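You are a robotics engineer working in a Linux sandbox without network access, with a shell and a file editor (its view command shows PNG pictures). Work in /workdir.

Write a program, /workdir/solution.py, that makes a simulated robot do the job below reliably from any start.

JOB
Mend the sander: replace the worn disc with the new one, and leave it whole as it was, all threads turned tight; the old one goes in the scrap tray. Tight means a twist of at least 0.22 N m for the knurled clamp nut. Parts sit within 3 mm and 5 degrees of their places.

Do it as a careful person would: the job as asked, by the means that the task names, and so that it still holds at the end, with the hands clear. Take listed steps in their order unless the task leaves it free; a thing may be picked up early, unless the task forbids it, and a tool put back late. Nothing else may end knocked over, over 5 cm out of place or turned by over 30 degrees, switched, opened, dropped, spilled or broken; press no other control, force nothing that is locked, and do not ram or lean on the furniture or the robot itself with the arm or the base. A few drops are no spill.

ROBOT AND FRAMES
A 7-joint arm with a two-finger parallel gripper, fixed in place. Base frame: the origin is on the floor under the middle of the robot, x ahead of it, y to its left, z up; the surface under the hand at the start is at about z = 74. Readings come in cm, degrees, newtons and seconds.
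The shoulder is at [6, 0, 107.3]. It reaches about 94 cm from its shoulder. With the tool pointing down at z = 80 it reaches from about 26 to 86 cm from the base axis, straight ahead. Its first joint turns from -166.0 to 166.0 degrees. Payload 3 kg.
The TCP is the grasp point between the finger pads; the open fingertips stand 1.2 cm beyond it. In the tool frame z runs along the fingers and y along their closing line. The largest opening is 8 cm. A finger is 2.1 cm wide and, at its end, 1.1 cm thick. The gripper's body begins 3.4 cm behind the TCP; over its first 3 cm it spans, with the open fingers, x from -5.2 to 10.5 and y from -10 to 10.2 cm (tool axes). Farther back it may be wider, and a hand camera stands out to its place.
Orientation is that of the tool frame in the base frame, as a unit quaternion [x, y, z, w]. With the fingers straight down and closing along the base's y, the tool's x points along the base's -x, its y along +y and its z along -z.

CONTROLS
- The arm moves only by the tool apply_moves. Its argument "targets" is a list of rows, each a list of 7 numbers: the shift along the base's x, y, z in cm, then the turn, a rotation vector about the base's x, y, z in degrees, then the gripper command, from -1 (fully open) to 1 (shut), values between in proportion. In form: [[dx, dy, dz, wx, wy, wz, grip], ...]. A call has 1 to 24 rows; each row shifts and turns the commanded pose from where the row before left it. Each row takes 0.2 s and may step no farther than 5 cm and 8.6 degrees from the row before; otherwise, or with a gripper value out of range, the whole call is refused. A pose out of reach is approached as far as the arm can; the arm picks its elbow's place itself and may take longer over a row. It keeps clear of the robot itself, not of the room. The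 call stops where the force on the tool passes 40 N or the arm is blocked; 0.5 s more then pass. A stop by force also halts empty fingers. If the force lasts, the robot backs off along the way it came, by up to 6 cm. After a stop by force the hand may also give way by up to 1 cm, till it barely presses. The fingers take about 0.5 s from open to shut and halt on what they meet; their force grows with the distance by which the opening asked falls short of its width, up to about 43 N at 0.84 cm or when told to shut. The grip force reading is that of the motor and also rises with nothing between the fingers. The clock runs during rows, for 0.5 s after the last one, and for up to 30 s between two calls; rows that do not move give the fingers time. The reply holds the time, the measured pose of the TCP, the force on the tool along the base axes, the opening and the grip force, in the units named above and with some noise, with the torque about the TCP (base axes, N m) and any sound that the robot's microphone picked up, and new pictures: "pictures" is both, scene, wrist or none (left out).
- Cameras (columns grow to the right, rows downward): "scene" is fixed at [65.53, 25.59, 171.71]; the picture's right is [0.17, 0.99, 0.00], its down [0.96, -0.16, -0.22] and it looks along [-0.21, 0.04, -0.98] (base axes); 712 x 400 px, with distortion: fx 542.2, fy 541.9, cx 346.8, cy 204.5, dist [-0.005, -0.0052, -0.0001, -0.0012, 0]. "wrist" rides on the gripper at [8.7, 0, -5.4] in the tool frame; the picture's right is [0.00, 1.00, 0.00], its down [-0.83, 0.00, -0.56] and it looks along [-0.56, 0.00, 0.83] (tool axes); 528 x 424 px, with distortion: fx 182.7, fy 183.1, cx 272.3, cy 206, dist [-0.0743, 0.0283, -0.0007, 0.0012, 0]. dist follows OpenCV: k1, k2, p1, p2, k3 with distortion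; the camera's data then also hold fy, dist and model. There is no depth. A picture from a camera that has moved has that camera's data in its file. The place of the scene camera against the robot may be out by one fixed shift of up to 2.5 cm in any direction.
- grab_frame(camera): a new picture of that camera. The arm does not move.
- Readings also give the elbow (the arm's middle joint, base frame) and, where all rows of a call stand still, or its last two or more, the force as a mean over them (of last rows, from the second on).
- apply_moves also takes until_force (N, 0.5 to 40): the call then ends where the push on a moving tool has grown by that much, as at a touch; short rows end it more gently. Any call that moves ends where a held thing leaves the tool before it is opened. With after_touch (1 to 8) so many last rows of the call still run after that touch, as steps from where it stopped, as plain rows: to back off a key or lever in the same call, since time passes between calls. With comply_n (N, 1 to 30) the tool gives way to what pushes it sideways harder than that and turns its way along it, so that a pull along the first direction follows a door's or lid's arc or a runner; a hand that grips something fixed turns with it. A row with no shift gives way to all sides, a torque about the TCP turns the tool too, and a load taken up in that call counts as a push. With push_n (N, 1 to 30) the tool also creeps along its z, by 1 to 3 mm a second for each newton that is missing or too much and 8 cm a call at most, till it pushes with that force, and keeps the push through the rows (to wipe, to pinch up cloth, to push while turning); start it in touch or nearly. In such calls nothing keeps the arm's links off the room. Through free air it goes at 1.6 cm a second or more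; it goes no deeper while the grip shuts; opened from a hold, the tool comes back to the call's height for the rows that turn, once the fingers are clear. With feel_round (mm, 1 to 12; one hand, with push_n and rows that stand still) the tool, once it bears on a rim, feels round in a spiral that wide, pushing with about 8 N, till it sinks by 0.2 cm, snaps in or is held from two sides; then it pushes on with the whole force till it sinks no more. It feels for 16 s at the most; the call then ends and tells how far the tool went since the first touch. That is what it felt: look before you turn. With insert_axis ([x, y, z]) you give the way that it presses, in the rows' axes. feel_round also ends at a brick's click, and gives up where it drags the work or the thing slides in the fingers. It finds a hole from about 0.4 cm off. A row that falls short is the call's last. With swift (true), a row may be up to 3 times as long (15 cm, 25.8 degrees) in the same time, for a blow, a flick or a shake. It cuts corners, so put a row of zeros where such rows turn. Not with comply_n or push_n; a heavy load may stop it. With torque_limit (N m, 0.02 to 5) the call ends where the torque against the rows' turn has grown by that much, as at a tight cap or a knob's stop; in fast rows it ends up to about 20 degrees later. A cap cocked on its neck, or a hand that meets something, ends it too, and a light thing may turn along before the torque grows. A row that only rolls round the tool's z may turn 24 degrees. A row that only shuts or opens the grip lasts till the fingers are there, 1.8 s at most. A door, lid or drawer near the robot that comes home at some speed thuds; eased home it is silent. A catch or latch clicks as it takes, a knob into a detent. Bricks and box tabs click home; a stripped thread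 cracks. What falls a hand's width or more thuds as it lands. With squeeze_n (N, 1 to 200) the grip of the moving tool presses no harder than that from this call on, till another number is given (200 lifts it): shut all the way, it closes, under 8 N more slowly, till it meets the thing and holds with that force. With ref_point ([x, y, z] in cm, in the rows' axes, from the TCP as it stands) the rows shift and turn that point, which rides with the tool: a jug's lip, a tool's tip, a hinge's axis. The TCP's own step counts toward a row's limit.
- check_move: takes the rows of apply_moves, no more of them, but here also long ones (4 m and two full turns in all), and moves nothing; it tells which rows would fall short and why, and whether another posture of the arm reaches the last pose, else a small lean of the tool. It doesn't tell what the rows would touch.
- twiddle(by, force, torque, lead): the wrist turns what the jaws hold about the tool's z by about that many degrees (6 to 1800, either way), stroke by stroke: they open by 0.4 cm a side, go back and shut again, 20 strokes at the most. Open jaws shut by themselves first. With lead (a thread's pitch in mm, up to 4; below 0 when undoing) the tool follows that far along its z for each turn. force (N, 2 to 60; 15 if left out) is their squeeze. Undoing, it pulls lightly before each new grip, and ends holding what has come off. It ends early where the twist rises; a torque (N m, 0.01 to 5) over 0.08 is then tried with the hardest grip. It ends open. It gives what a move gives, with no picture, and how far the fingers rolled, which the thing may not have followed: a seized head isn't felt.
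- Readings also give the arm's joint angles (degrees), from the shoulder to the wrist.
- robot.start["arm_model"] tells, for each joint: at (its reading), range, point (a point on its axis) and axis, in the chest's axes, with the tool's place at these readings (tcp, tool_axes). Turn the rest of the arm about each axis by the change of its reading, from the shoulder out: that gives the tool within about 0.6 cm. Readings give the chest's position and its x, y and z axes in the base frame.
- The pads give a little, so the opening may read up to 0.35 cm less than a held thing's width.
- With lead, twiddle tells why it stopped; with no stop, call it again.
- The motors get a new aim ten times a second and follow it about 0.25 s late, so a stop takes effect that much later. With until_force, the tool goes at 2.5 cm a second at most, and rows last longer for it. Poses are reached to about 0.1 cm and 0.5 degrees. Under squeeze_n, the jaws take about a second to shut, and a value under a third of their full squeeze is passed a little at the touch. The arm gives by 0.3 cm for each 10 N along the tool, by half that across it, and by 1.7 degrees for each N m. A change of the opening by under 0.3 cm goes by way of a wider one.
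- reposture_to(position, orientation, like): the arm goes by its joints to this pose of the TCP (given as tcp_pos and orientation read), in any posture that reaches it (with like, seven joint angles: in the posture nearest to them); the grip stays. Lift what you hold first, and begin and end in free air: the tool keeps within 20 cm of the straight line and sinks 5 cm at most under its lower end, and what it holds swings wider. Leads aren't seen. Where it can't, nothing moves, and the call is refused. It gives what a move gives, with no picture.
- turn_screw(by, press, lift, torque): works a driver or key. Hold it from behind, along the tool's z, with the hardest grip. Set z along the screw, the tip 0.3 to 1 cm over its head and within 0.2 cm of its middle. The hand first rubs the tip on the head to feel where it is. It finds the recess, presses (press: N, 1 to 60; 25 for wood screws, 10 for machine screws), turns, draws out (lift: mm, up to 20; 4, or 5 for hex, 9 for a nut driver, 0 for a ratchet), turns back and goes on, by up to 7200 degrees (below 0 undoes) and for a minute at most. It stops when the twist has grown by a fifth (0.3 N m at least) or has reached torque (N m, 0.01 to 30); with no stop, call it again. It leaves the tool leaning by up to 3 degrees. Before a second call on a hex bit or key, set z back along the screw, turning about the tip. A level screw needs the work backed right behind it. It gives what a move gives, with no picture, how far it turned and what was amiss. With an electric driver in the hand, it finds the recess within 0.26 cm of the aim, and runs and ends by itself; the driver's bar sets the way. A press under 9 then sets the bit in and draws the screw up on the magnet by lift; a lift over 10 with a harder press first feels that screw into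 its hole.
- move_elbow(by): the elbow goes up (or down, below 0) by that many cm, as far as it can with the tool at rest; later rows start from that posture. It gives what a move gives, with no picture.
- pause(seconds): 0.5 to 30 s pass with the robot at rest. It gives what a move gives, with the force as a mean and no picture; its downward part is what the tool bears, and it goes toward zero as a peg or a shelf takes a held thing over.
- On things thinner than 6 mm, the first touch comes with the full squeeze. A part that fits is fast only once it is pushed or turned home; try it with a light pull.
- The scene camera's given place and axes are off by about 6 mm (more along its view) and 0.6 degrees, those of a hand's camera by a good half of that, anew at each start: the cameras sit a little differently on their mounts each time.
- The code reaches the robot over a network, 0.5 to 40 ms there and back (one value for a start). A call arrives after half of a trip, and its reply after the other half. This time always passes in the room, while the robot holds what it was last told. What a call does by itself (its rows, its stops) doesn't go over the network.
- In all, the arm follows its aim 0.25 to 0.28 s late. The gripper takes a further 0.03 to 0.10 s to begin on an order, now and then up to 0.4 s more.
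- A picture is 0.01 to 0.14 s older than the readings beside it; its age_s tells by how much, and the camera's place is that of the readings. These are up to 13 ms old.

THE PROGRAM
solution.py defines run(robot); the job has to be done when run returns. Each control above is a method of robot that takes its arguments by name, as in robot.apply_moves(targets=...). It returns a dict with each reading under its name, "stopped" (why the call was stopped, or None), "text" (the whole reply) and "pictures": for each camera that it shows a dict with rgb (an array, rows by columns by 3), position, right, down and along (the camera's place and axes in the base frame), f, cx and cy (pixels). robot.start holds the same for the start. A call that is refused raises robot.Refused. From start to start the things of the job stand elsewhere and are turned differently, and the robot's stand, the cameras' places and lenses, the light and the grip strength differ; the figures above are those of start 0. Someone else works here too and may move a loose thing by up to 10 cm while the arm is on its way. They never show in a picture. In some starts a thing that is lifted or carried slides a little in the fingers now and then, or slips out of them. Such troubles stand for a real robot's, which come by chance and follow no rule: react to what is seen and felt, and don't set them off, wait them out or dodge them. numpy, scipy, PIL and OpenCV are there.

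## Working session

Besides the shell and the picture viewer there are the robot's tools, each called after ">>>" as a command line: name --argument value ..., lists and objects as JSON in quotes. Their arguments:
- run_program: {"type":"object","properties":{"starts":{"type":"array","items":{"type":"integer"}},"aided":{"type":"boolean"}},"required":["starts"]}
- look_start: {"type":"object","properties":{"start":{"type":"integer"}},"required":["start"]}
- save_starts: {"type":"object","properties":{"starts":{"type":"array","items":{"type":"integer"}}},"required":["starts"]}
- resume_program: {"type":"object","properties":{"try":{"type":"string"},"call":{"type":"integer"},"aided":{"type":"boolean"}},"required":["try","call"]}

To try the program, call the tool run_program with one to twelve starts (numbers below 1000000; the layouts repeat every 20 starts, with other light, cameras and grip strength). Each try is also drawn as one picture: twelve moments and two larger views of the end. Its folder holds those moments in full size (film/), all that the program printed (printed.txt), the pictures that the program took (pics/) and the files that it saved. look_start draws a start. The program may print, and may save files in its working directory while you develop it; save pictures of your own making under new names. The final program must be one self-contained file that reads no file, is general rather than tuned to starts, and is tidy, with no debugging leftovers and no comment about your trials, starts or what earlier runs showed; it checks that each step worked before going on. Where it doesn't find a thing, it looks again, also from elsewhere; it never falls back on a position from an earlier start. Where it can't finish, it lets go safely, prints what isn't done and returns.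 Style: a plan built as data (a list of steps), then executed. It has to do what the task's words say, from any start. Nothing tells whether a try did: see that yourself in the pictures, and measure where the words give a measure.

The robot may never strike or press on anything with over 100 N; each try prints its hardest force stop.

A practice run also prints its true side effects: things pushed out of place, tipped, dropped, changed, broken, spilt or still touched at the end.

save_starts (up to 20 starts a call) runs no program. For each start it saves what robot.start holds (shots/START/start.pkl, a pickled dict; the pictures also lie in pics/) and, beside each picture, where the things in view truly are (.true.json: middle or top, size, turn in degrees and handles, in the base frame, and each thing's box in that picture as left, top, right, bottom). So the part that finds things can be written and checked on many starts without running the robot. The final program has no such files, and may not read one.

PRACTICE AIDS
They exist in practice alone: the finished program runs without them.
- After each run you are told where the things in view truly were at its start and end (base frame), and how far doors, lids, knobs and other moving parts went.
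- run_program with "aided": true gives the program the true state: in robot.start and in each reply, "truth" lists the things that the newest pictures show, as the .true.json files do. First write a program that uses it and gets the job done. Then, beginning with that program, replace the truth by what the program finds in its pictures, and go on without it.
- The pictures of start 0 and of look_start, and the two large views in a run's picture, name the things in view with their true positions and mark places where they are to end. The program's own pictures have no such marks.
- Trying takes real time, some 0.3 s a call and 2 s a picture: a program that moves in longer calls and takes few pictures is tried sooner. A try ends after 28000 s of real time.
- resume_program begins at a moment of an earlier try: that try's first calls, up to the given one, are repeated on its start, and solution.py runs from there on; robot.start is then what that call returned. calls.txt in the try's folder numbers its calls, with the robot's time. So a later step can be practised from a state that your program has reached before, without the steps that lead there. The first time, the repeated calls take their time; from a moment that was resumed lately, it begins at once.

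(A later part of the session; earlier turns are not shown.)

```bash
cd /workdir; ls; ls dev dev/src; cat dev/build.sh; wc -l dev/src/*.py; ls runs | tail -5
```

```text
__pycache__
dev
pics
runs
shots
solution.py
start0
dev:
build.sh
data.py
e1.py
e10.py
e2.py
e3.py
e4.py
e5.py
e6.py
e7.py
e8.py
e9.py
ed.py
final_043.py
final_053.py
final_056.py
geo.py
lg.sh
lib.py
m043.png
mk.sh
rec.py
sc0.png
sc1.png
sc2.png
sc3.png
sheet.py
src
src_bak_027
src_bak_032
src_bak_038
src_bak_042
src_bak_054
src_bak_056
t1.py
t10.py
t2.py
t3.py
t4.py
t5.py
t6.py
t7.py
t8.py
t9.py
t9_new.txt
t9_old.txt
v.png
v2.png
v3.png
vis.py
wrap.py
ws.py
x1.py
x10.py
x11.py
x12.py
x13.py
x14.py
x15.py
x16.py
x17.py
x18.py
x19.py
x2.py
x3.py
x4.py
x5.py
x6.py
x7.py
x8.py
x9.py

dev/src:
1_head.py
2_view.py
3_parts.py
4_arm.py
5_job.py
#!/bin/bash
# build.sh [final | extra files...]
cd /workdir/dev
if [ "$1" = final ]; then cat src/[1-5]_*.py > ../solution.py; else cat src/[1-5]_*.py wrap.py "$@" > ../solution.py; fi
python -m py_compile ../solution.py && wc -l ../solution.py
  140 dev/src/1_head.py
  168 dev/src/2_view.py
  232 dev/src/3_parts.py
  227 dev/src/4_arm.py
  645 dev/src/5_job.py
 1412 total
061_start113
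061_start115
061_start118
061_start120
061_start121
```

```bash
cd /workdir; cat dev/src/1_head.py dev/src/2_view.py
```

```text
"""Mend the sander: swap its worn disc for the new one and turn the clamp nut tight.

Lengths are in cm and angles in degrees, in the robot's base frame. The job is the list
PLAN at the end of this file; every step checks its own outcome and raises Setback if it
went wrong, upon which the hand is made safe and the step begins again by looking.
"""
from collections import namedtuple
from itertools import takewhile

import cv2
import numpy as np
from scipy.ndimage import gaussian_filter1d
from scipy.optimize import least_squares, minimize
from scipy.spatial.distance import cdist
from scipy.spatial.transform import Rotation

# The parts
DISC_RADIUS, DISC_HEIGHT, PLATE_THICKNESS, HUB_RADIUS = 5.0, 2.8, 1.15, 2.2
LABEL_INNER, LABEL_OUTER = 0.92, 2.09
NUT_RADIUS, NUT_HEIGHT, NUT_BORE, LEAD = 1.65, 1.8, 0.57, 0.15
COLLAR_RADIUS, COLLAR_HEIGHT = 1.12, 0.65  # the narrow underside of the nut
NUT_GRIP_ON_SPINDLE = 1.5  # the TCP above the nut's underside
TRAY_WIDTH, TRAY_LENGTH = 15.0, 20.0
BODY_RADIUS, BASE_HALF_WIDTH = 4.4, 7.0
UPSIDE_DOWN = 120.0  # the tilt beyond which a disc has its hub underneath

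# Heights, corrected as a whole by a touch on the nut (see Arm.datum)
BENCH = 74.0
BASE_TOP, TRAY_FLOOR, TRAY_RIM = BENCH + 0.8, BENCH + 0.4, BENCH + 6.0
SEAT, SPINDLE_TIP = BENCH + 9.4, BENCH + 13.2
NUT_SEAT = SEAT + DISC_HEIGHT
NUT_TOP = NUT_SEAT + NUT_HEIGHT
TRAVEL = NUT_TOP + 5.0

# The robot
FINGERTIP, WIDEST = 1.2, 8.0
MOST_SLIDE = 1.6  # how far a part can slide down in the fingers and still be held
ARM_LENGTH, WRIST_HEIGHT, WRIST_OFFSET, WRIST_RADIUS = 71.9, 20.7, 8.8, 5.5
PITCH_RANGE = (-24.0, 56.0)  # how far the hand can lean with its fingertips at the bench
YAW_RANGE = (-95.0, 185.0)  # about the direction in which the arm reaches out

# Looking at a place from all sides: (the hand's yaw from the outward direction, the slant of the line of sight)
STANDPOINTS = ((-90, 30), (-45, 43), (0, 30), (45, 43), (90, 30), (135, 43), (180, 30))

# Turning a disc over: the TCP's way, as (ahead of the disc's middle, above the bench, the hand's roll)
SCOOPING = ((-3.4, 4.25, 39.0), (-1.4, 4.25, 39.0), (-1.25, 6.6, 53.0))
TIPPING = ((-0.1, 10.1, 28.0), (1.0, 11.1, 0.0), (2.1, 10.5, -22.0))

SNUG, TIGHT = 0.16, 0.29  # N m; tight leaves a margin over the 0.22 that are asked for
ATTEMPTS = 12

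UP = np.array([0.0, 0.0, 1.0])
POINTING_DOWN = Rotation.from_quat([0, 1, 0, 0])

Pose = namedtuple("Pose", "foot axis")  # the middle of a part's underside, and its own "up"
Fixture = namedtuple("Fixture", "centre heading")
Grasp = namedtuple("Grasp", "position attitude opening width misfit")


class Setback(Exception):
    """A step went otherwise than planned."""


class Impasse(Setback):
    """A setback that another attempt is unlikely to overcome."""


# ---------------------------------------------------------------- geometry

def direction(angle):
    angle = np.radians(angle)
    return np.stack([np.cos(angle), np.sin(angle), np.zeros_like(angle)], axis=-1)


def bearing(vector):
    return np.degrees(np.arctan2(vector[..., 1], vector[..., 0]))


def spokes(count):
    return direction(np.arange(count) * 360.0 / count)


def at_height(point, z):
    return np.array([point[0], point[1], z], float)


def apart(a, b):
    """Distance as seen from above."""
    return np.linalg.norm((a - b)[..., :2], axis=-1)


def normalised(vectors):
    return vectors / np.maximum(np.linalg.norm(vectors, axis=-1, keepdims=True), 1e-9)


def dot(a, b):
    return np.sum(a * b, axis=-1)


def tilt(axis):
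    return np.degrees(np.arccos(np.clip(axis[..., 2], -1, 1)))


def spokes_round(axes, count):
    """Unit vectors at right angles to each axis: (..., count, 3)."""
    first = normalised(np.cross(axes, [0.8, 0.6, 0.01]))[..., None, :]
    second = np.cross(axes[..., None, :], first)
    flat = spokes(count)
    return first * flat[:, :1] + second * flat[:, 1:2]


def cylinder(pose, radius, heights, count=24):
    ring = pose.foot + radius * spokes_round(pose.axis, count)
    return np.concatenate([ring + height * pose.axis for height in heights])


def grid(centre, half_width, step):
    offsets = np.arange(-half_width, half_width + step / 2, step)
    x, y = np.meshgrid(offsets, offsets)
    return centre + np.stack([x, y, np.zeros_like(x)], axis=-1)


def rectangle(fixture, width, length, z, per_side=1):
    """Points on the outline of a level rectangle whose width lies along the heading."""
    across, along = direction(fixture.heading) * width / 2, direction(fixture.heading + 90) * length / 2
    corners = at_height(fixture.centre, z) + np.array([across + along, along - across, -across - along, across - along])
    return np.linspace(corners, np.roll(corners, -1, axis=0), per_side, endpoint=False).reshape(-1, 3)


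def outside(points, fixture, width, length):
    """How far points lie outside such a rectangle, seen from above (below 0: inside)."""
    offsets = points - fixture.centre
    return np.maximum(abs(offsets @ direction(fixture.heading)) - width / 2,
                      abs(offsets @ direction(fixture.heading + 90)) - length / 2)


def ramp(values, zero, one):
    return np.clip((values - zero) / (one - zero), 0, 1)


# ---------------------------------------------------------------- pictures

class View:
    """A picture, its colour classes (0 to 1 for each pixel) and the camera that took it."""

    def __init__(self, picture, datum=0.0, mount=np.zeros(6), fingertip=None):
        self.picture, self.datum = picture, datum
        self.remount(mount)
        rgb = picture["rgb"].astype(np.float32)
        if fingertip is not None:
            rgb = rgb[:int(self.project(fingertip)[1]) - 6]
        pixels = rgb[::4, ::4].reshape(-1, 3)
        pixels = pixels[np.argsort(np.ptp(pixels, axis=1) / (pixels.max(axis=1) + 1))[:len(pixels) * 2 // 3]]
        white = np.median(pixels[pixels.sum(axis=1) >= np.median(pixels.sum(axis=1))], axis=0)
        r, g, b = np.moveaxis(rgb / np.maximum(white, 1), 2, 0)
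        self.light = (r + g + b) / 3
        redness, yellowness = (r - g) / (self.light + 0.1), (g - b) / (self.light + 0.1)
        self.red = ramp(redness, 0.4, 0.7) * ramp(yellowness, 0.45, 0.3)
        self.green = ramp(redness, -0.15, -0.4)
        self.yellow = ramp(yellowness, 0.3, 0.5) * ramp(redness, -0.1, 0.1)
        self.dark = ramp(self.light, 0.34, 0.24) * ramp(redness, 0.6, 0.3)
        self.brown = (ramp(cv2.GaussianBlur(yellowness, (0, 0), 1.0), 0.025, 0.06) * ramp(abs(redness), 0.3, 0.2)
                      * ramp(self.light, 0.7, 0.55))
        self.grey = 1 - np.max([self.red, self.green, self.yellow, self.dark, self.brown], axis=0)

    def remount(self, mount):
        """Corrects the camera's stated place by a shift and a turn, both in its own axes."""
        axes = np.array([self.picture[name] for name in ("right", "down", "along")], float)
        self.origin = np.array(self.picture["position"], float) - self.datum * UP + mount[:3] @ axes
        self.axes = Rotation.from_rotvec(mount[3:], degrees=True).as_matrix() @ axes

    def project(self, points):
        lens = self.picture
        local = (points - self.origin) @ self.axes.T
        x, y = (np.clip(local[..., i] / np.maximum(local[..., 2], 1e-3), -2.5, 2.5) for i in (0, 1))
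        k1, k2, p1, p2, k3 = lens.get("dist", np.zeros(5))
        rr = x * x + y * y
        radial = 1 + rr * (k1 + rr * (k2 + rr * k3))
        u = x * radial + 2 * p1 * x * y + p2 * (rr + 2 * x * x)
        v = y * radial + 2 * p2 * x * y + p1 * (rr + 2 * y * y)
        return np.stack([lens["f"] * u + lens["cx"], lens.get("fy", lens["f"]) * v + lens["cy"]], axis=-1)

    def scale(self, point):
        """Pixels to the cm at a point."""
        return self.picture["f"] / np.linalg.norm(point - self.origin)

    def sample(self, image, points, beyond=0.0):
        pixels = self.project(points).astype(np.float32).reshape(-1, points.shape[-2], 2)
        values = cv2.remap(image, pixels, None, cv2.INTER_LINEAR, borderValue=(beyond,) * 4)
        return values.reshape(points.shape[:-1] + image.shape[2:])

    def shows(self, points):
        return self.sample(np.ones_like(self.light), points)

    def silhouette(self, points):
        """The pixels that the convex hull of some points covers."""
        mask = np.zeros_like(self.light)
        hull = cv2.convexHull(np.round(np.clip(self.project(points), -2000, 2000) * 16).astype(np.int32))
        return cv2.fillConvexPoly(mask, hull, 1.0, shift=4)


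def match_rings(view, pattern, centre, half_width):
    """Where level rings of colour, each (colour, radius, height), are best seen: (score, place)."""
    places = grid(at_height(centre, 0), half_width, 0.5)
    score = np.ones(places.shape[:2])
    for colour, radius, height in pattern:
        score *= np.mean([view.sample(getattr(view, colour), places + radius * spoke + height * UP)
                          for spoke in spokes(12)], axis=0)
    best = np.unravel_index(score.argmax(), score.shape)
    peak = (score >= 0.7 * score[best]) & (apart(places, places[best]) < 1.5)
    return score[best], places[peak].mean(axis=0)


SANDER_PATTERN = (("grey", 1.1, NUT_TOP), ("dark", 3.0, SEAT + PLATE_THICKNESS), ("brown", 4.4, SEAT + PLATE_THICKNESS))
MENDED_PATTERN = (("grey", 1.1, NUT_TOP), ("green", 1.85, NUT_SEAT), ("dark", 4.4, SEAT + PLATE_THICKNESS))
NEW_DISC_PATTERN = (("green", 1.5, BENCH + DISC_HEIGHT), ("dark", 4.0, BENCH + PLATE_THICKNESS), ("grey", 6.2, BENCH))


def sander_heading(views, axis):
    """The direction of the brass air inlet; the yellow lock knob is a quarter turn clockwise of it."""
    headings = np.arange(0.0, 360.0, 2.0)
    inlets = at_height(axis, BENCH + 4.5) + 7.0 * direction(headings)
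    knobs = at_height(axis, BENCH + 8.0) + 5.4 * direction(headings - 90)
    seen = sum(view.sample(cv2.GaussianBlur(view.yellow, (0, 0), 0.4 * view.scale(inlets[0])), places)
               for view in views for places in (inlets, knobs))
    return headings[seen.argmax()]


def fit_tray(views, near):
    """Fits a box to the largest red patch within sight of a place; None if there is none in good view."""
    places = grid(at_height(near, TRAY_RIM - 1), 45, 0.5)
    red = max((view.sample(view.red, places) > 0.5 for view in views), key=np.sum)
    count, labels, stats, _ = cv2.connectedComponentsWithStats(red.astype(np.uint8))
    if count < 2:
        return None
    patch = places[labels == 1 + stats[1:, cv2.CC_STAT_AREA].argmax()]
    middle, _, turn = cv2.minAreaRect(patch[:, :2].astype(np.float32))

    def outlines(x):
        tray = Fixture(at_height(x, BENCH), x[2])
        corners = np.r_[rectangle(tray, TRAY_WIDTH, TRAY_LENGTH, TRAY_RIM),
                        rectangle(tray, TRAY_WIDTH - 1, TRAY_LENGTH - 1, BENCH)]
        return [view.silhouette(corners) for view in views]

    def misfit(x):
        return -sum(np.sum(mask * (view.red - view.grey)) for view, mask in zip(views, outlines(x)))

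    guesses = [np.array([*middle, turn + quarter]) for quarter in (0, 90)]
    best = min((minimize(misfit, guess, method="Nelder-Mead", options=dict(
        initial_simplex=guess + np.diag([2, 2, 6], 1)[:, 1:], xatol=0.1, fatol=np.inf)) for guess in guesses),
        key=lambda result: result.fun)
    tray = Fixture(at_height(best.x, BENCH), best.x[2])
    in_sight = max(view.shows(rectangle(tray, TRAY_WIDTH, TRAY_LENGTH, TRAY_RIM, 8)).mean() for view in views)
    return tray if in_sight > 0.55 and -best.fun > 0.5 * sum(mask.sum() for mask in outlines(best.x)) else None


def edge_rays(view, centre, circle, window):
    """Rays, in the camera's axes, to the edge of a level circle, sought within a window of its radius.

    A circle is (image, radius, height, the sign of the step outwards, whether only its far side shows).
    """
    image, radius, height, sign, far_side_only = circle
    centre, outwards = at_height(centre, height), spokes(48)
    if far_side_only:
        outwards = outwards[outwards @ (view.origin - centre) < radius]
    step = 0.25 / view.scale(centre)
    reach = min(window, 0.6 * radius) + 8 * step
    radii = radius + np.arange(-reach, reach, step)
    profiles = view.sample(getattr(view, image), centre + outwards[:, None] * radii[:, None], np.nan)
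    slopes = np.nan_to_num(sign * gaussian_filter1d(profiles, 3, axis=1, order=1, mode="nearest"))[:, 7:-7]
    peak = slopes.argmax(axis=1)
    inner = np.clip(peak, 1, slopes.shape[1] - 2)
    before, top, after = (slopes[np.arange(len(peak)), inner + i] for i in (-1, 0, 1))
    found = radii[7:-7][inner] + step * 0.5 * (before - after) / np.minimum(before - 2 * top + after, -1e-9)
    rays = (centre + outwards * found[:, None] - view.origin) @ view.axes.T
    return rays[(peak == inner) & (top > 0.003)]


def fit_circles(views, centre, circles, calibrate=False):
    """The common centre of level circles; with calibrate, also the hand camera's true mount."""
    x = nominal = np.r_[centre[:2], [circle[1] for circle in circles], np.zeros(6 * calibrate)]
    stiffness = np.r_[0, 0, np.ones(len(circles)), np.full(6 * calibrate, 1.5)]

    def residuals(x, edges):
        if calibrate:
            for view in views:
                view.remount(x[-6:])
        errors = [stiffness * (x - nominal)]
        for view, index, rays in edges:
            middle, rays = at_height(x, circles[index][2]), rays @ view.axes
            hits = view.origin + rays * (middle[2] - view.origin[2]) / rays[:, 2:]
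            errors.append((apart(hits, middle) - x[2 + index]) * view.scale(middle))
        return np.concatenate(errors)

    for window in (0.8, 0.4, 0.25, 0.15):
        edges = [(view, index, edge_rays(view, x, circle, window))
                 for view in views for index, circle in enumerate(circles)]
        if sum(len(rays) for _, _, rays in edges) < 16 * len(views):
            raise Setback("the outline is not clear enough to be measured")
        x = least_squares(residuals, x, args=(edges,), loss="soft_l1", f_scale=0.4).x
        residuals(x, edges)
    return at_height(x, centre[2]), x[2 + len(circles):]


SANDER_CIRCLES = (("light", DISC_RADIUS, SEAT + PLATE_THICKNESS, 1, True),
                  ("light", NUT_RADIUS, NUT_TOP, -1, True), ("light", NUT_BORE, NUT_TOP, 1, False))
```

```bash
cd /workdir; cat dev/src/3_parts.py
```

```text
# ---------------------------------------------------------------- loose parts, lying any way up

def outline(view, middles, axes, radius, half_height, count=20):
    """Points on the outlines of many cylinders as a view sees them, and the way out of each."""
    sight = normalised(middles - view.origin)[:, None]
    radial, axes = spokes_round(axes, count), axes[:, None]
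    outwards = normalised(np.cross(np.cross(axes, radial), sight))
    outwards *= np.sign(dot(outwards, radial))[..., None]
    return middles[:, None] + radius * radial + half_height * axes * np.sign(dot(outwards, axes))[..., None], outwards


def facing(view, middles, axes):
    return dot(axes, normalised(view.origin - middles))


class Part:
    """A round part of the job. Subclasses say how well pictures bear out a pose of it."""

    def __init__(self):
        self.pose = None      # where it is known to lie
        self.last_seen = None
        self.fallen = False

    def place(self, pose):
        self.pose, self.last_seen = pose, pose.foot + self.middle * pose.axis

    def lies_flat(self):
        return abs(self.pose.axis[2]) > 0.94 and self.last_seen[2] < BENCH + 3.5

    def must_be_turned(self):
        return False

    def score(self, views, evidence, middles, axes):
        """The mean fit over the views, each counted by how much it can tell."""
        fits = np.array([self.fit(view, found, middles, axes) for view, found in zip(views, evidence)])
        weights = np.array([view.shows(middles) * self.legibility(facing(view, middles, axes)) for view in views])
        return (fits * weights).sum(axis=0) / np.maximum(weights.sum(axis=0), 0.4 * len(views))

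    @staticmethod
    def legibility(turned):
        """How much a picture tells of the part, given how far its top is turned towards the camera."""
        return 1.0

    def search(self, views, others, near, half_width):
        """The likeliest pose near a place, in any attitude: (score, pose)."""
        evidence = [self.evidence(view, others) for view in views]
        places = np.array([grid(at_height(near, z), half_width, 0.5) for z in np.arange(BENCH + 1, NUT_TOP + 2)])
        hints = sum(view.sample(self.hint(view, found, view.scale(at_height(near, BENCH + 2))), places)
                    for view, found in zip(views, evidence))
        results = []
        for _ in range(self.guesses):
            guess = places[np.unravel_index(hints.argmax(), hints.shape)]
            hints[np.linalg.norm((places - guess) * [1, 1, 0.4], axis=-1) < 0.6 * self.radius + 0.5] = -np.inf
            results.append(self.refine(views, evidence, guess))
        return max(results, key=lambda result: result[0])

    def refine(self, views, evidence, guess):
        """Breeds poses round a guess, keeping the best of each ever narrower generation."""
        random = np.random.default_rng(0)
        middles = np.tile(guess, (40, 1))
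        axes = np.r_[np.tile(UP, (8, 1)), normalised(random.normal(size=(32, 3)))]
        for spread in np.geomspace(0.3, 0.012, 14):
            middles = np.r_[middles, np.repeat(middles, 12, axis=0)
                            + random.normal(size=(480, 3)) * spread * self.radius * [1, 1, 1.5]]
            axes = np.r_[axes, normalised(np.repeat(axes, 12, axis=0) + random.normal(size=(480, 3)) * spread * 1.2)
                         * random.choice([1, 1, 1, -1], size=(480, 1))]
            lowest = BENCH - 0.2 + self.radius * np.hypot(axes[:, 0], axes[:, 1]) + self.middle * abs(axes[:, 2])
            middles[:, 2] = np.maximum(middles[:, 2], lowest)
            scores = self.score(views, evidence, middles, axes)
            best = np.argsort(-scores)[:40]
            middles, axes = middles[best], axes[best]
        return scores.max(), Pose(middles[0] - self.middle * axes[0], axes[0])

    def at_rest(self, pose, floor):
        """A pose close to one in which the part rests on a floor at that height is taken to be that one."""
        middle = pose.foot + self.middle * pose.axis
        for angle, height in ((0, self.middle), (90, self.radius), (180, self.height - self.middle)):
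            if abs(tilt(pose.axis) - angle) < self.tilt_error and abs(middle[2] - floor - height) < 0.4:
                axis = np.cos(np.radians(angle)) * UP + np.sin(np.radians(angle)) * direction(bearing(pose.axis))
                return Pose(at_height(middle, floor + height) - self.middle * axis, axis)
        return pose

    def confirm(self, view, others):
        """The pose, shifted a little to where one picture shows it best; None if that shows it to be gone."""
        if self.legibility(facing(view, self.last_seen, self.pose.axis)) < 0.9:
            return self.pose
        middles = grid(self.last_seen, 1.2, 0.1).reshape(-1, 3)
        scores = self.score([view], [self.evidence(view, others)], middles, np.tile(self.pose.axis, (len(middles), 1)))
        if scores.max() < self.glimpse_score:
            return None
        return Pose(middles[scores >= scores.max() - 0.02].mean(axis=0) - self.middle * self.pose.axis, self.pose.axis)


class Disc(Part):
    radius, height, middle = DISC_RADIUS, DISC_HEIGHT, PLATE_THICKNESS / 2
    grip_height, grip_width, opening = 2.75, 2 * HUB_RADIUS, 7.0
    guesses, glimpse_score, least_score, tilt_error = 3, 0.38, 0.45, 5

    def __init__(self, name, label_colour, rim_colour):
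        super().__init__()
        self.name, self.label_colour, self.rim_colour = name, label_colour, rim_colour

    @staticmethod
    def surface(pose):
        return np.r_[cylinder(pose, DISC_RADIUS, (0, PLATE_THICKNESS)),
                     cylinder(pose, 3.6, (PLATE_THICKNESS,), 16), cylinder(pose, HUB_RADIUS, (DISC_HEIGHT,), 12)]

    def must_be_turned(self):
        return tilt(self.pose.axis) > UPSIDE_DOWN

    def grasp(self, attitude, closing, backwards):
        """By the hub or, if the disc stands on edge, by the rim; None if neither suits the attitude."""
        foot, axis = self.pose
        skew = np.degrees(np.arcsin(min(abs(closing @ axis), 1)))
        if skew < 9 and backwards @ axis > 0.9:
            misfit = skew + 0.5 * np.degrees(np.arccos(min(backwards @ axis, 1)))
            return Grasp(foot + self.grip_height * axis, attitude, self.opening, self.grip_width, misfit)
        if skew > 62:
            rim = foot + self.middle * axis + 4.0 * normalised(backwards - (backwards @ axis) * axis)
            return Grasp(rim, attitude, 4.0, PLATE_THICKNESS, 90 - skew)
        return None

    def circles(self):
        top = self.pose.foot[2] + DISC_HEIGHT
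        return (self.label_colour, LABEL_OUTER, top, -1, False), (self.label_colour, LABEL_INNER, top, 1, False)

    def evidence(self, view, others):
        """For each pixel, whether it shows the disc and whether the label: 1 yes, -1 no, 0 can't tell."""
        colour = getattr(view, self.label_colour)
        taken = np.max([view.silhouette(points) for points in others], axis=0)
        body = np.maximum(colour, view.dark * (1 - taken)) - view.grey - 0.6 * view.red
        return cv2.GaussianBlur(body, (0, 0), 1.0), cv2.GaussianBlur(2 * colour - 1, (0, 0), 1.0)

    def hint(self, view, evidence, scale):
        body, label = np.maximum(evidence[0], 0), np.maximum(evidence[1], 0)
        return sum(cv2.GaussianBlur(image, (0, 0), 2 * scale) - cv2.GaussianBlur(image, (0, 0), 6 * scale)
                   for image in (body, label))

    def fit(self, view, evidence, middles, axes):
        body, label = evidence
        points, outwards = outline(view, middles, axes, DISC_RADIUS, self.middle)
        edge = (view.sample(body, points - 0.35 * outwards) - view.sample(body, points + 0.35 * outwards)).mean(axis=1) / 2
        ring = spokes_round(axes, 10)
        plate = view.sample(body, middles[:, None] + 3.6 * ring).mean(axis=1)
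        turned = facing(view, middles, axes)
        hub_top, underside = ((middles + (height - self.middle) * axes)[:, None] + 1.6 * ring for height in (DISC_HEIGHT, 0))
        stray_label = (turned < -0.3) * np.maximum(view.sample(label, underside), 0).mean(axis=1)
        hub = np.where(turned > 0.15, view.sample(label, hub_top).mean(axis=1),
                       0.7 * view.sample(body, hub_top).mean(axis=1) - 1.5 * stray_label)
        rim = view.sample(getattr(view, self.rim_colour), points - 0.6 * outwards).mean(axis=1)
        return (0.5 * edge + 0.25 * plate + 0.25 * hub) * (0.4 + 0.6 * ramp(rim, 0.1, 0.6))


class Nut(Part):
    name = "clamp nut"
    radius, height, middle = NUT_RADIUS, NUT_HEIGHT, NUT_HEIGHT / 2
    grip_height, grip_width, opening = 1.6, 2 * NUT_RADIUS, 5.6
    guesses, glimpse_score, least_score, tilt_error = 10, 0.40, 0.50, 18

    @staticmethod
    def surface(pose):
        return np.r_[cylinder(pose, COLLAR_RADIUS, (0,), 8), cylinder(pose, NUT_RADIUS, (COLLAR_HEIGHT, NUT_HEIGHT), 12)]

    def grasp(self, attitude, closing, backwards):
        """Across the knurl, best from the side that lets the hand turn the nut farthest towards upright.

        The last resort is to close on it askew, which turns it square to the fingers one way or the other.
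        """
        foot, axis = self.pose
        skew = np.degrees(np.arcsin(min(abs(closing @ axis), 1)))
        knurl = foot + (COLLAR_HEIGHT + NUT_HEIGHT) / 2 * axis
        tips = FINGERTIP * backwards[2] + 1.05 * np.hypot(*backwards[:2]) + 3.0 * abs(closing[2])
        z = max(foot[2] + self.grip_height * (axis[2] > 0.9), knurl[2] + 0.35, self.surface(self.pose)[:, 2].min() + tips + 0.25)
        if skew > 13:
            width, misfit = self.grip_width if skew < 45 else NUT_HEIGHT, 300 + min(skew, 90 - skew)
        else:
            laid = righted(attitude.rotation().inv().apply(axis), attitude.yaw)
            left_over = tilt((laid.rotation() * attitude.rotation().inv()).apply(axis))
            width, misfit = self.grip_width, 0.5 * skew + 1.5 * max(left_over, 25)
        return Grasp(at_height(knurl, z), attitude, self.opening, width, misfit + 20 * (z - knurl[2]))

    def circles(self):
        return (("light", NUT_BORE, self.pose.foot[2] + NUT_HEIGHT, 1, False),)

    @staticmethod
    def legibility(turned):
        return 0.1 + 0.9 * ramp(abs(turned), 0.2, 0.45)

    def evidence(self, view, others):
        """The direction of the edge at each pixel, as a doubled angle, and the brightness."""
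        shade = np.log(cv2.GaussianBlur(view.light, (0, 0), 0.9) + 0.05)
        down, right = np.gradient(shade)
        strength = right ** 2 + down ** 2 + 0.015 ** 2
        return np.dstack([right ** 2 - down ** 2, 2 * right * down]) / strength[..., None], shade

    def hint(self, view, evidence, scale):
        down, right = np.mgrid[-2.2 * scale:2.2 * scale, -2.2 * scale:2.2 * scale]
        distance = np.hypot(right, down) + 1e-6
        weight = ramp(distance, 2.2 * scale, 1.7 * scale) / (distance + 0.5 * scale) / distance ** 2 / scale
        roundness = (cv2.filter2D(evidence[0][..., 0], -1, weight * (right ** 2 - down ** 2))
                     + cv2.filter2D(evidence[0][..., 1], -1, weight * 2 * right * down))
        return roundness * cv2.GaussianBlur(view.grey, (0, 0), scale)

    @staticmethod
    def edge_fit(view, directions, points):
        """How well the picture's edges run along closed curves of points."""
        pixels = view.project(points)
        right, down = np.moveaxis(normalised(np.roll(pixels, 1, axis=1) - np.roll(pixels, -1, axis=1)), -1, 0)
        seen = view.sample(directions, points)
        return seen[..., 0] * (down ** 2 - right ** 2) - seen[..., 1] * 2 * right * down

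    def fit(self, view, evidence, middles, axes):
        directions, shade = evidence
        turned, ring = facing(view, middles, axes), spokes_round(axes, 16)
        top_shows = (turned > 0)[:, None, None]
        top, shoulder, foot = ((middles + (height - self.middle) * axes)[:, None] for height in (NUT_HEIGHT, COLLAR_HEIGHT, 0))
        near_side = ramp(dot(ring, normalised(view.origin - middles)[:, None]), 0.0, 0.2)
        front = self.edge_fit(view, directions, np.where(top_shows, top, shoulder) + NUT_RADIUS * ring).mean(axis=1)
        back = (self.edge_fit(view, directions, np.where(top_shows, shoulder, top) + NUT_RADIUS * ring) * near_side).mean(axis=1)
        face, few = np.where(top_shows, top, foot), ring[:, ::2]
        bore = self.edge_fit(view, directions, face + NUT_BORE * few).mean(axis=1)
        inner, outer = (view.sample(shade, face + radius * few) for radius in (0.9, 1.3))
        contrast = inner.min(axis=1) - view.sample(shade, face)[:, 0]
        hole = ramp(abs(turned), 0.1, 0.4) * (0.2 * bore + 0.15 * ramp(contrast, 0.0, 0.2))
        stepped = ramp(abs(inner - outer).mean(axis=1), 0.02, 0.1)
        collar = self.edge_fit(view, directions, foot + COLLAR_RADIUS * ring)
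        way_up = np.where(turned > 0, 0.6 * (1 - stepped), collar.mean(axis=1) * stepped)
        profile = 2 * (collar * near_side).mean(axis=1) * ramp(turned, 0.6, 0.4) * (turned > 0)
        grey = view.sample(view.grey, top + 1.1 * few).mean(axis=1)
        return (0.35 * front + 0.25 * back + hole + 0.25 * np.maximum(way_up, profile)) * (0.3 + 0.7 * grey)
```

```bash
cd /workdir; cat dev/src/4_arm.py
```

```text
# ---------------------------------------------------------------- the arm

class Attitude(namedtuple("Attitude", "yaw pitch roll")):
    """The hand's attitude. Yaw is the way its back faces, away from its camera; pitch and roll lean it."""

    def rotation(self):
        return (Rotation.from_euler("z", self.yaw, degrees=True)
                * Rotation.from_rotvec([self.roll, self.pitch, 0], degrees=True) * POINTING_DOWN)

    def backwards(self):
        """The direction from the fingertips to the wrist."""
        return self.rotation().apply(-UP)


def upright(yaw):
    return Attitude(yaw, 0.0, 0.0)


def attitudes(yaws, lean_step):
    return [Attitude(yaw, pitch, roll) for yaw in yaws
            for pitch in np.arange(PITCH_RANGE[0], 49, lean_step) for roll in np.arange(-24, 25, lean_step)]


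def righted(axis, yaw):
    """The attitude in which to lay down a held part, whose axis is given in the tool's frame.

    The hand leans if the part is held on edge or upside down, so that it falls over towards upright.
    """
    x, y, z = POINTING_DOWN.apply(axis)
    if z > 0.85:
        return upright(yaw)
    if abs(y) > 0.6:
        return Attitude(yaw, 0.0, 22.0 * np.sign(y))
    return Attitude(yaw, np.clip(-np.degrees(np.arctan2(x, z)), *PITCH_RANGE), 0.0)


def body_depth(axes):
    """How far the hand's body reaches below the TCP, given the tool's axes."""
    return -min(axes[2] @ (x, y, -3.4) for x in (-5.2, 10.5) for y in (-10.2, 10.2))


def box_distance(local, x, y, z):
    """The least distance of points in the tool's frame from a box, mirrored in y (below 0: inside it)."""
    gaps = np.stack([np.maximum(low - values, values - high) for values, (low, high)
                     in zip((local[..., 0], abs(local[..., 1]), local[..., 2]), (x, y, z))], axis=-1)
    return (np.linalg.norm(np.maximum(gaps, 0), axis=-1) + np.minimum(gaps.max(axis=-1), 0)).min(axis=-1)


def clearance(position, axes, opening, obstacles):
    """The room that the hand's body and its fingers have from some points and from the bench."""
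    local = (obstacles - position) @ axes
    half = opening / 2
    body = min(box_distance(local, (-5.2, 10.5), (-10.2, 10.2), (-25, -3.4)),
               3 * (position[2] - body_depth(axes) - BENCH) + 2)
    tips = np.array([[x, y, FINGERTIP] for x in (-1.05, 1.05) for y in (-half - 1.1, half + 1.1)])
    fingers = min(box_distance(local, (-1.05, 1.05), (-half, half + 1.3), (-0.6, FINGERTIP)),
                  box_distance(local, (-1.2, 1.2), (-half, half + 2.4), (-3.4, -0.6)),
                  position[2] + (tips @ axes[2]).min() - BENCH)
    return body, fingers


class Arm:
    """Moves the hand in straight lines and keeps watch over what it holds."""

    def __init__(self, robot):
        self.robot, self.reading = robot, robot.start
        self.shoulder = np.array(robot.start["chest position"]) + [6.0, 0.0, 0.0]
        self.datum = 0.0          # how much higher the work stands than the heights above say
        self.mount = np.zeros(6)  # the correction of the hand camera's place
        self.grip = -1.0
        self.held_width = None
        self.cramped = False      # whether a move has fallen short since the arm was last unwound

    @property
    def position(self):
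        return np.array(self.reading["tcp_pos"], float) - self.datum * UP

    @property
    def rotation(self):
        return Rotation.from_quat(self.reading["orientation"])

    @property
    def attitude(self):
        turn = self.rotation * POINTING_DOWN.inv()
        yaw = 2 * np.degrees(np.arctan2(*turn.as_quat()[2:]))
        roll, pitch, _ = (Rotation.from_euler("z", -yaw, degrees=True) * turn).as_rotvec(degrees=True)
        by_wrist = self.outward(self.position) - self.reading["joint angles"][6]
        return Attitude(yaw + 360 * round((by_wrist - yaw) / 360), pitch, roll)

    def outward(self, point):
        return bearing(point - self.shoulder)

    def yaws(self, point, step):
        return self.outward(point) + np.arange(YAW_RANGE[0], YAW_RANGE[1] + 1, step)

    def wrist(self, position, backwards):
        """Where the wrist is at a pose, and the axis about which it bends."""
        flange = position + WRIST_HEIGHT * backwards
        axis = normalised(np.cross(backwards, self.shoulder - flange))
        return flange + WRIST_OFFSET * np.cross(axis, backwards), axis

    def slack(self, position, backwards=UP):
        """How much the arm has to spare at a pose: in length, and between its wrist and the bench."""
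        wrist, _ = self.wrist(position, backwards)
        return min(ARM_LENGTH - np.linalg.norm(wrist - self.shoulder), wrist[2] - BENCH - 10)

    def forearm_room(self, position, backwards, obstacles):
        wrist, axis = self.wrist(position, backwards)
        core = np.linspace(wrist - 8 * axis, wrist + 8 * axis, 5)
        core = np.concatenate([core + way * normalised(self.shoulder - wrist) for way in (0, 5, 10, 15)])
        return cdist(core, obstacles).min() - WRIST_RADIUS

    def reaches(self, position, backwards=UP):
        """Whether a pose is in easy reach. A hand that leaned far towards a near shoulder would flip the wrist."""
        lean = -np.degrees(np.arcsin(backwards @ direction(self.outward(position))))
        return self.slack(position, backwards) > 2 and lean < max(0.75 * (apart(position, self.shoulder) - 36), 1)

    def within_reach(self, position, backwards=UP):
        """A position above the work, drawn in or out as far as the arm needs it."""
        outward = direction(self.outward(position))
        position = position + outward * max(0.0, 27.0 - apart(position, self.shoulder))
        while self.slack(position, backwards) < 3 and apart(position, self.shoulder) > 40:
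            position = position - outward
        return position

    def send(self, rows, **options):
        """Runs rows of shifts and turns; tells whether they were stopped."""
        targets = [[*map(float, row), self.grip] for row in rows]
        for first in range(0, len(targets), 24):
            self.reading = self.robot.apply_moves(targets=targets[first:first + 24], **options)
            if self.held_width and (self.reading["grip_width"] < 0.5 * self.held_width
                                    or "held thing" in (self.reading["stopped"] or "")):
                self.held_width = None
                raise Setback("it slipped out of the fingers")
            if self.reading["stopped"]:
                return True
        return False

    def rows_to(self, position, attitude, step, heights=None):
        """Rows along a straight line or, if heights gives them for points on that line, over it."""
        start = np.array(self.attitude)
        change = np.array(attitude) - start
        count = int(max(np.linalg.norm(position - self.position) / step, (abs(change[0]) + np.hypot(*change[1:])) / 8.0)) + 1
        points = np.linspace(self.position, position, count + 1)
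        if heights:
            points[1:, 2] = heights(points[1:])
        rotations = [Attitude(*(start + change * i / count)).rotation() for i in range(count + 1)]
        return [[*np.clip(shift, -4.5, 4.5), *(after * before.inv()).as_rotvec(degrees=True)]
                for shift, before, after in zip(np.diff(points, axis=0), rotations, rotations[1:])]

    def approach(self, position, attitude, step=4.0, heights=None):
        """Goes towards a pose through free air, as far as the arm can; tells whether it got there.

        A leaning hand is set upright for a wide turn, lest its wrist swing out of reach.
        """
        ends, poses = (self.attitude, attitude), [(position, attitude)] * 2
        if abs(ends[1].yaw - ends[0].yaw) > 30 and any(tilt(end.backwards()) > 5 for end in ends):
            halfway = self.within_reach((self.position + position) / 2)
            poses = [(halfway, upright(end.yaw)) for end in ends] + poses
        for pose in poses:
            if self.send(self.rows_to(*pose, step, heights) + [np.zeros(6)]):
                raise Setback("the hand met something on its way")
            if np.linalg.norm(self.position - position) < 0.8 and np.allclose(self.attitude, attitude, rtol=0, atol=3):
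                return True
        self.cramped = True
        return False

    def move(self, position, attitude, step=4.0, heights=None):
        if not self.approach(position, attitude, step, heights):
            raise Setback("the arm fell short of its aim")

    def unwind(self):
        """Brings the raised arm back to its usual posture if its joints have strayed from that."""
        _, _, upper_arm, _, forearm, _, _ = self.reading["joint angles"]
        if self.cramped or abs(upper_arm) > 55 or abs(forearm) > 100:
            outward = float(self.outward(self.position))
            high = at_height(self.shoulder + 45 * direction(outward), TRAVEL + 19)
            self.approach(high, upright(self.attitude.yaw))
            self.cramped = False
            self.reading = self.robot.reposture_to(
                position=high.tolist(), orientation=upright(outward + 45).rotation().as_quat().tolist(),
                like=[outward, -18, 0, 129, 0, 68, -45])

    def settle(self, position, attitude, tolerance=0.04):
        """Takes out the last millimetres of error."""
        for _ in range(5):
            if np.all(abs(self.position - position) <= (tolerance, tolerance, 2 * tolerance)):
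                break
            self.send(self.rows_to(position, attitude, 1.0) + [np.zeros(6)] * 2)

    def feel(self, shift, force, step=0.15):
        """Shifts the hand gently until it meets that force; tells whether it did."""
        count = int(np.linalg.norm(shift) / step) + 1
        return self.send([[*shift / count, 0, 0, 0]] * count + [np.zeros(6)], until_force=force)

    def screw(self, angle, step, **options):
        """Turns about the vertical, anticlockwise from above, following the thread's lead."""
        count = int(np.ceil(abs(angle) / step))
        return self.send([[0, 0, LEAD * angle / 360 / count, 0, 0, angle / count]] * count + [np.zeros(6)], **options)

    def twist(self):
        """The torque about the vertical with the hand at rest, as a mean of several readings."""
        readings = []
        for _ in range(4):
            self.send([np.zeros(6)])
            readings.append(self.reading["ft_torque"][2])
        return np.mean(readings)

    def open(self, width=WIDEST):
        self.held_width, self.grip = None, 1 - 2 * width / WIDEST
        self.send([np.zeros(6)] * 3)

    def shut(self, width):
        """Grips a thing of about that width."""
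        self.grip = 1.0
        halted = all(self.send([np.zeros(6)] * 3) for _ in range(3))
        if halted or abs(self.reading["grip_width"] + 0.1 - width) > 0.45:
            raise Setback("the fingers did not close on it squarely")
        self.held_width = self.reading["grip_width"]

    def view(self, camera="wrist"):
        picture = self.robot.grab_frame(camera=camera)["pictures"][camera]
        if camera == "scene":
            return View(picture, self.datum)
        return View(picture, self.datum, self.mount, self.position + self.rotation.apply([1.05, 0, FINGERTIP]))
```

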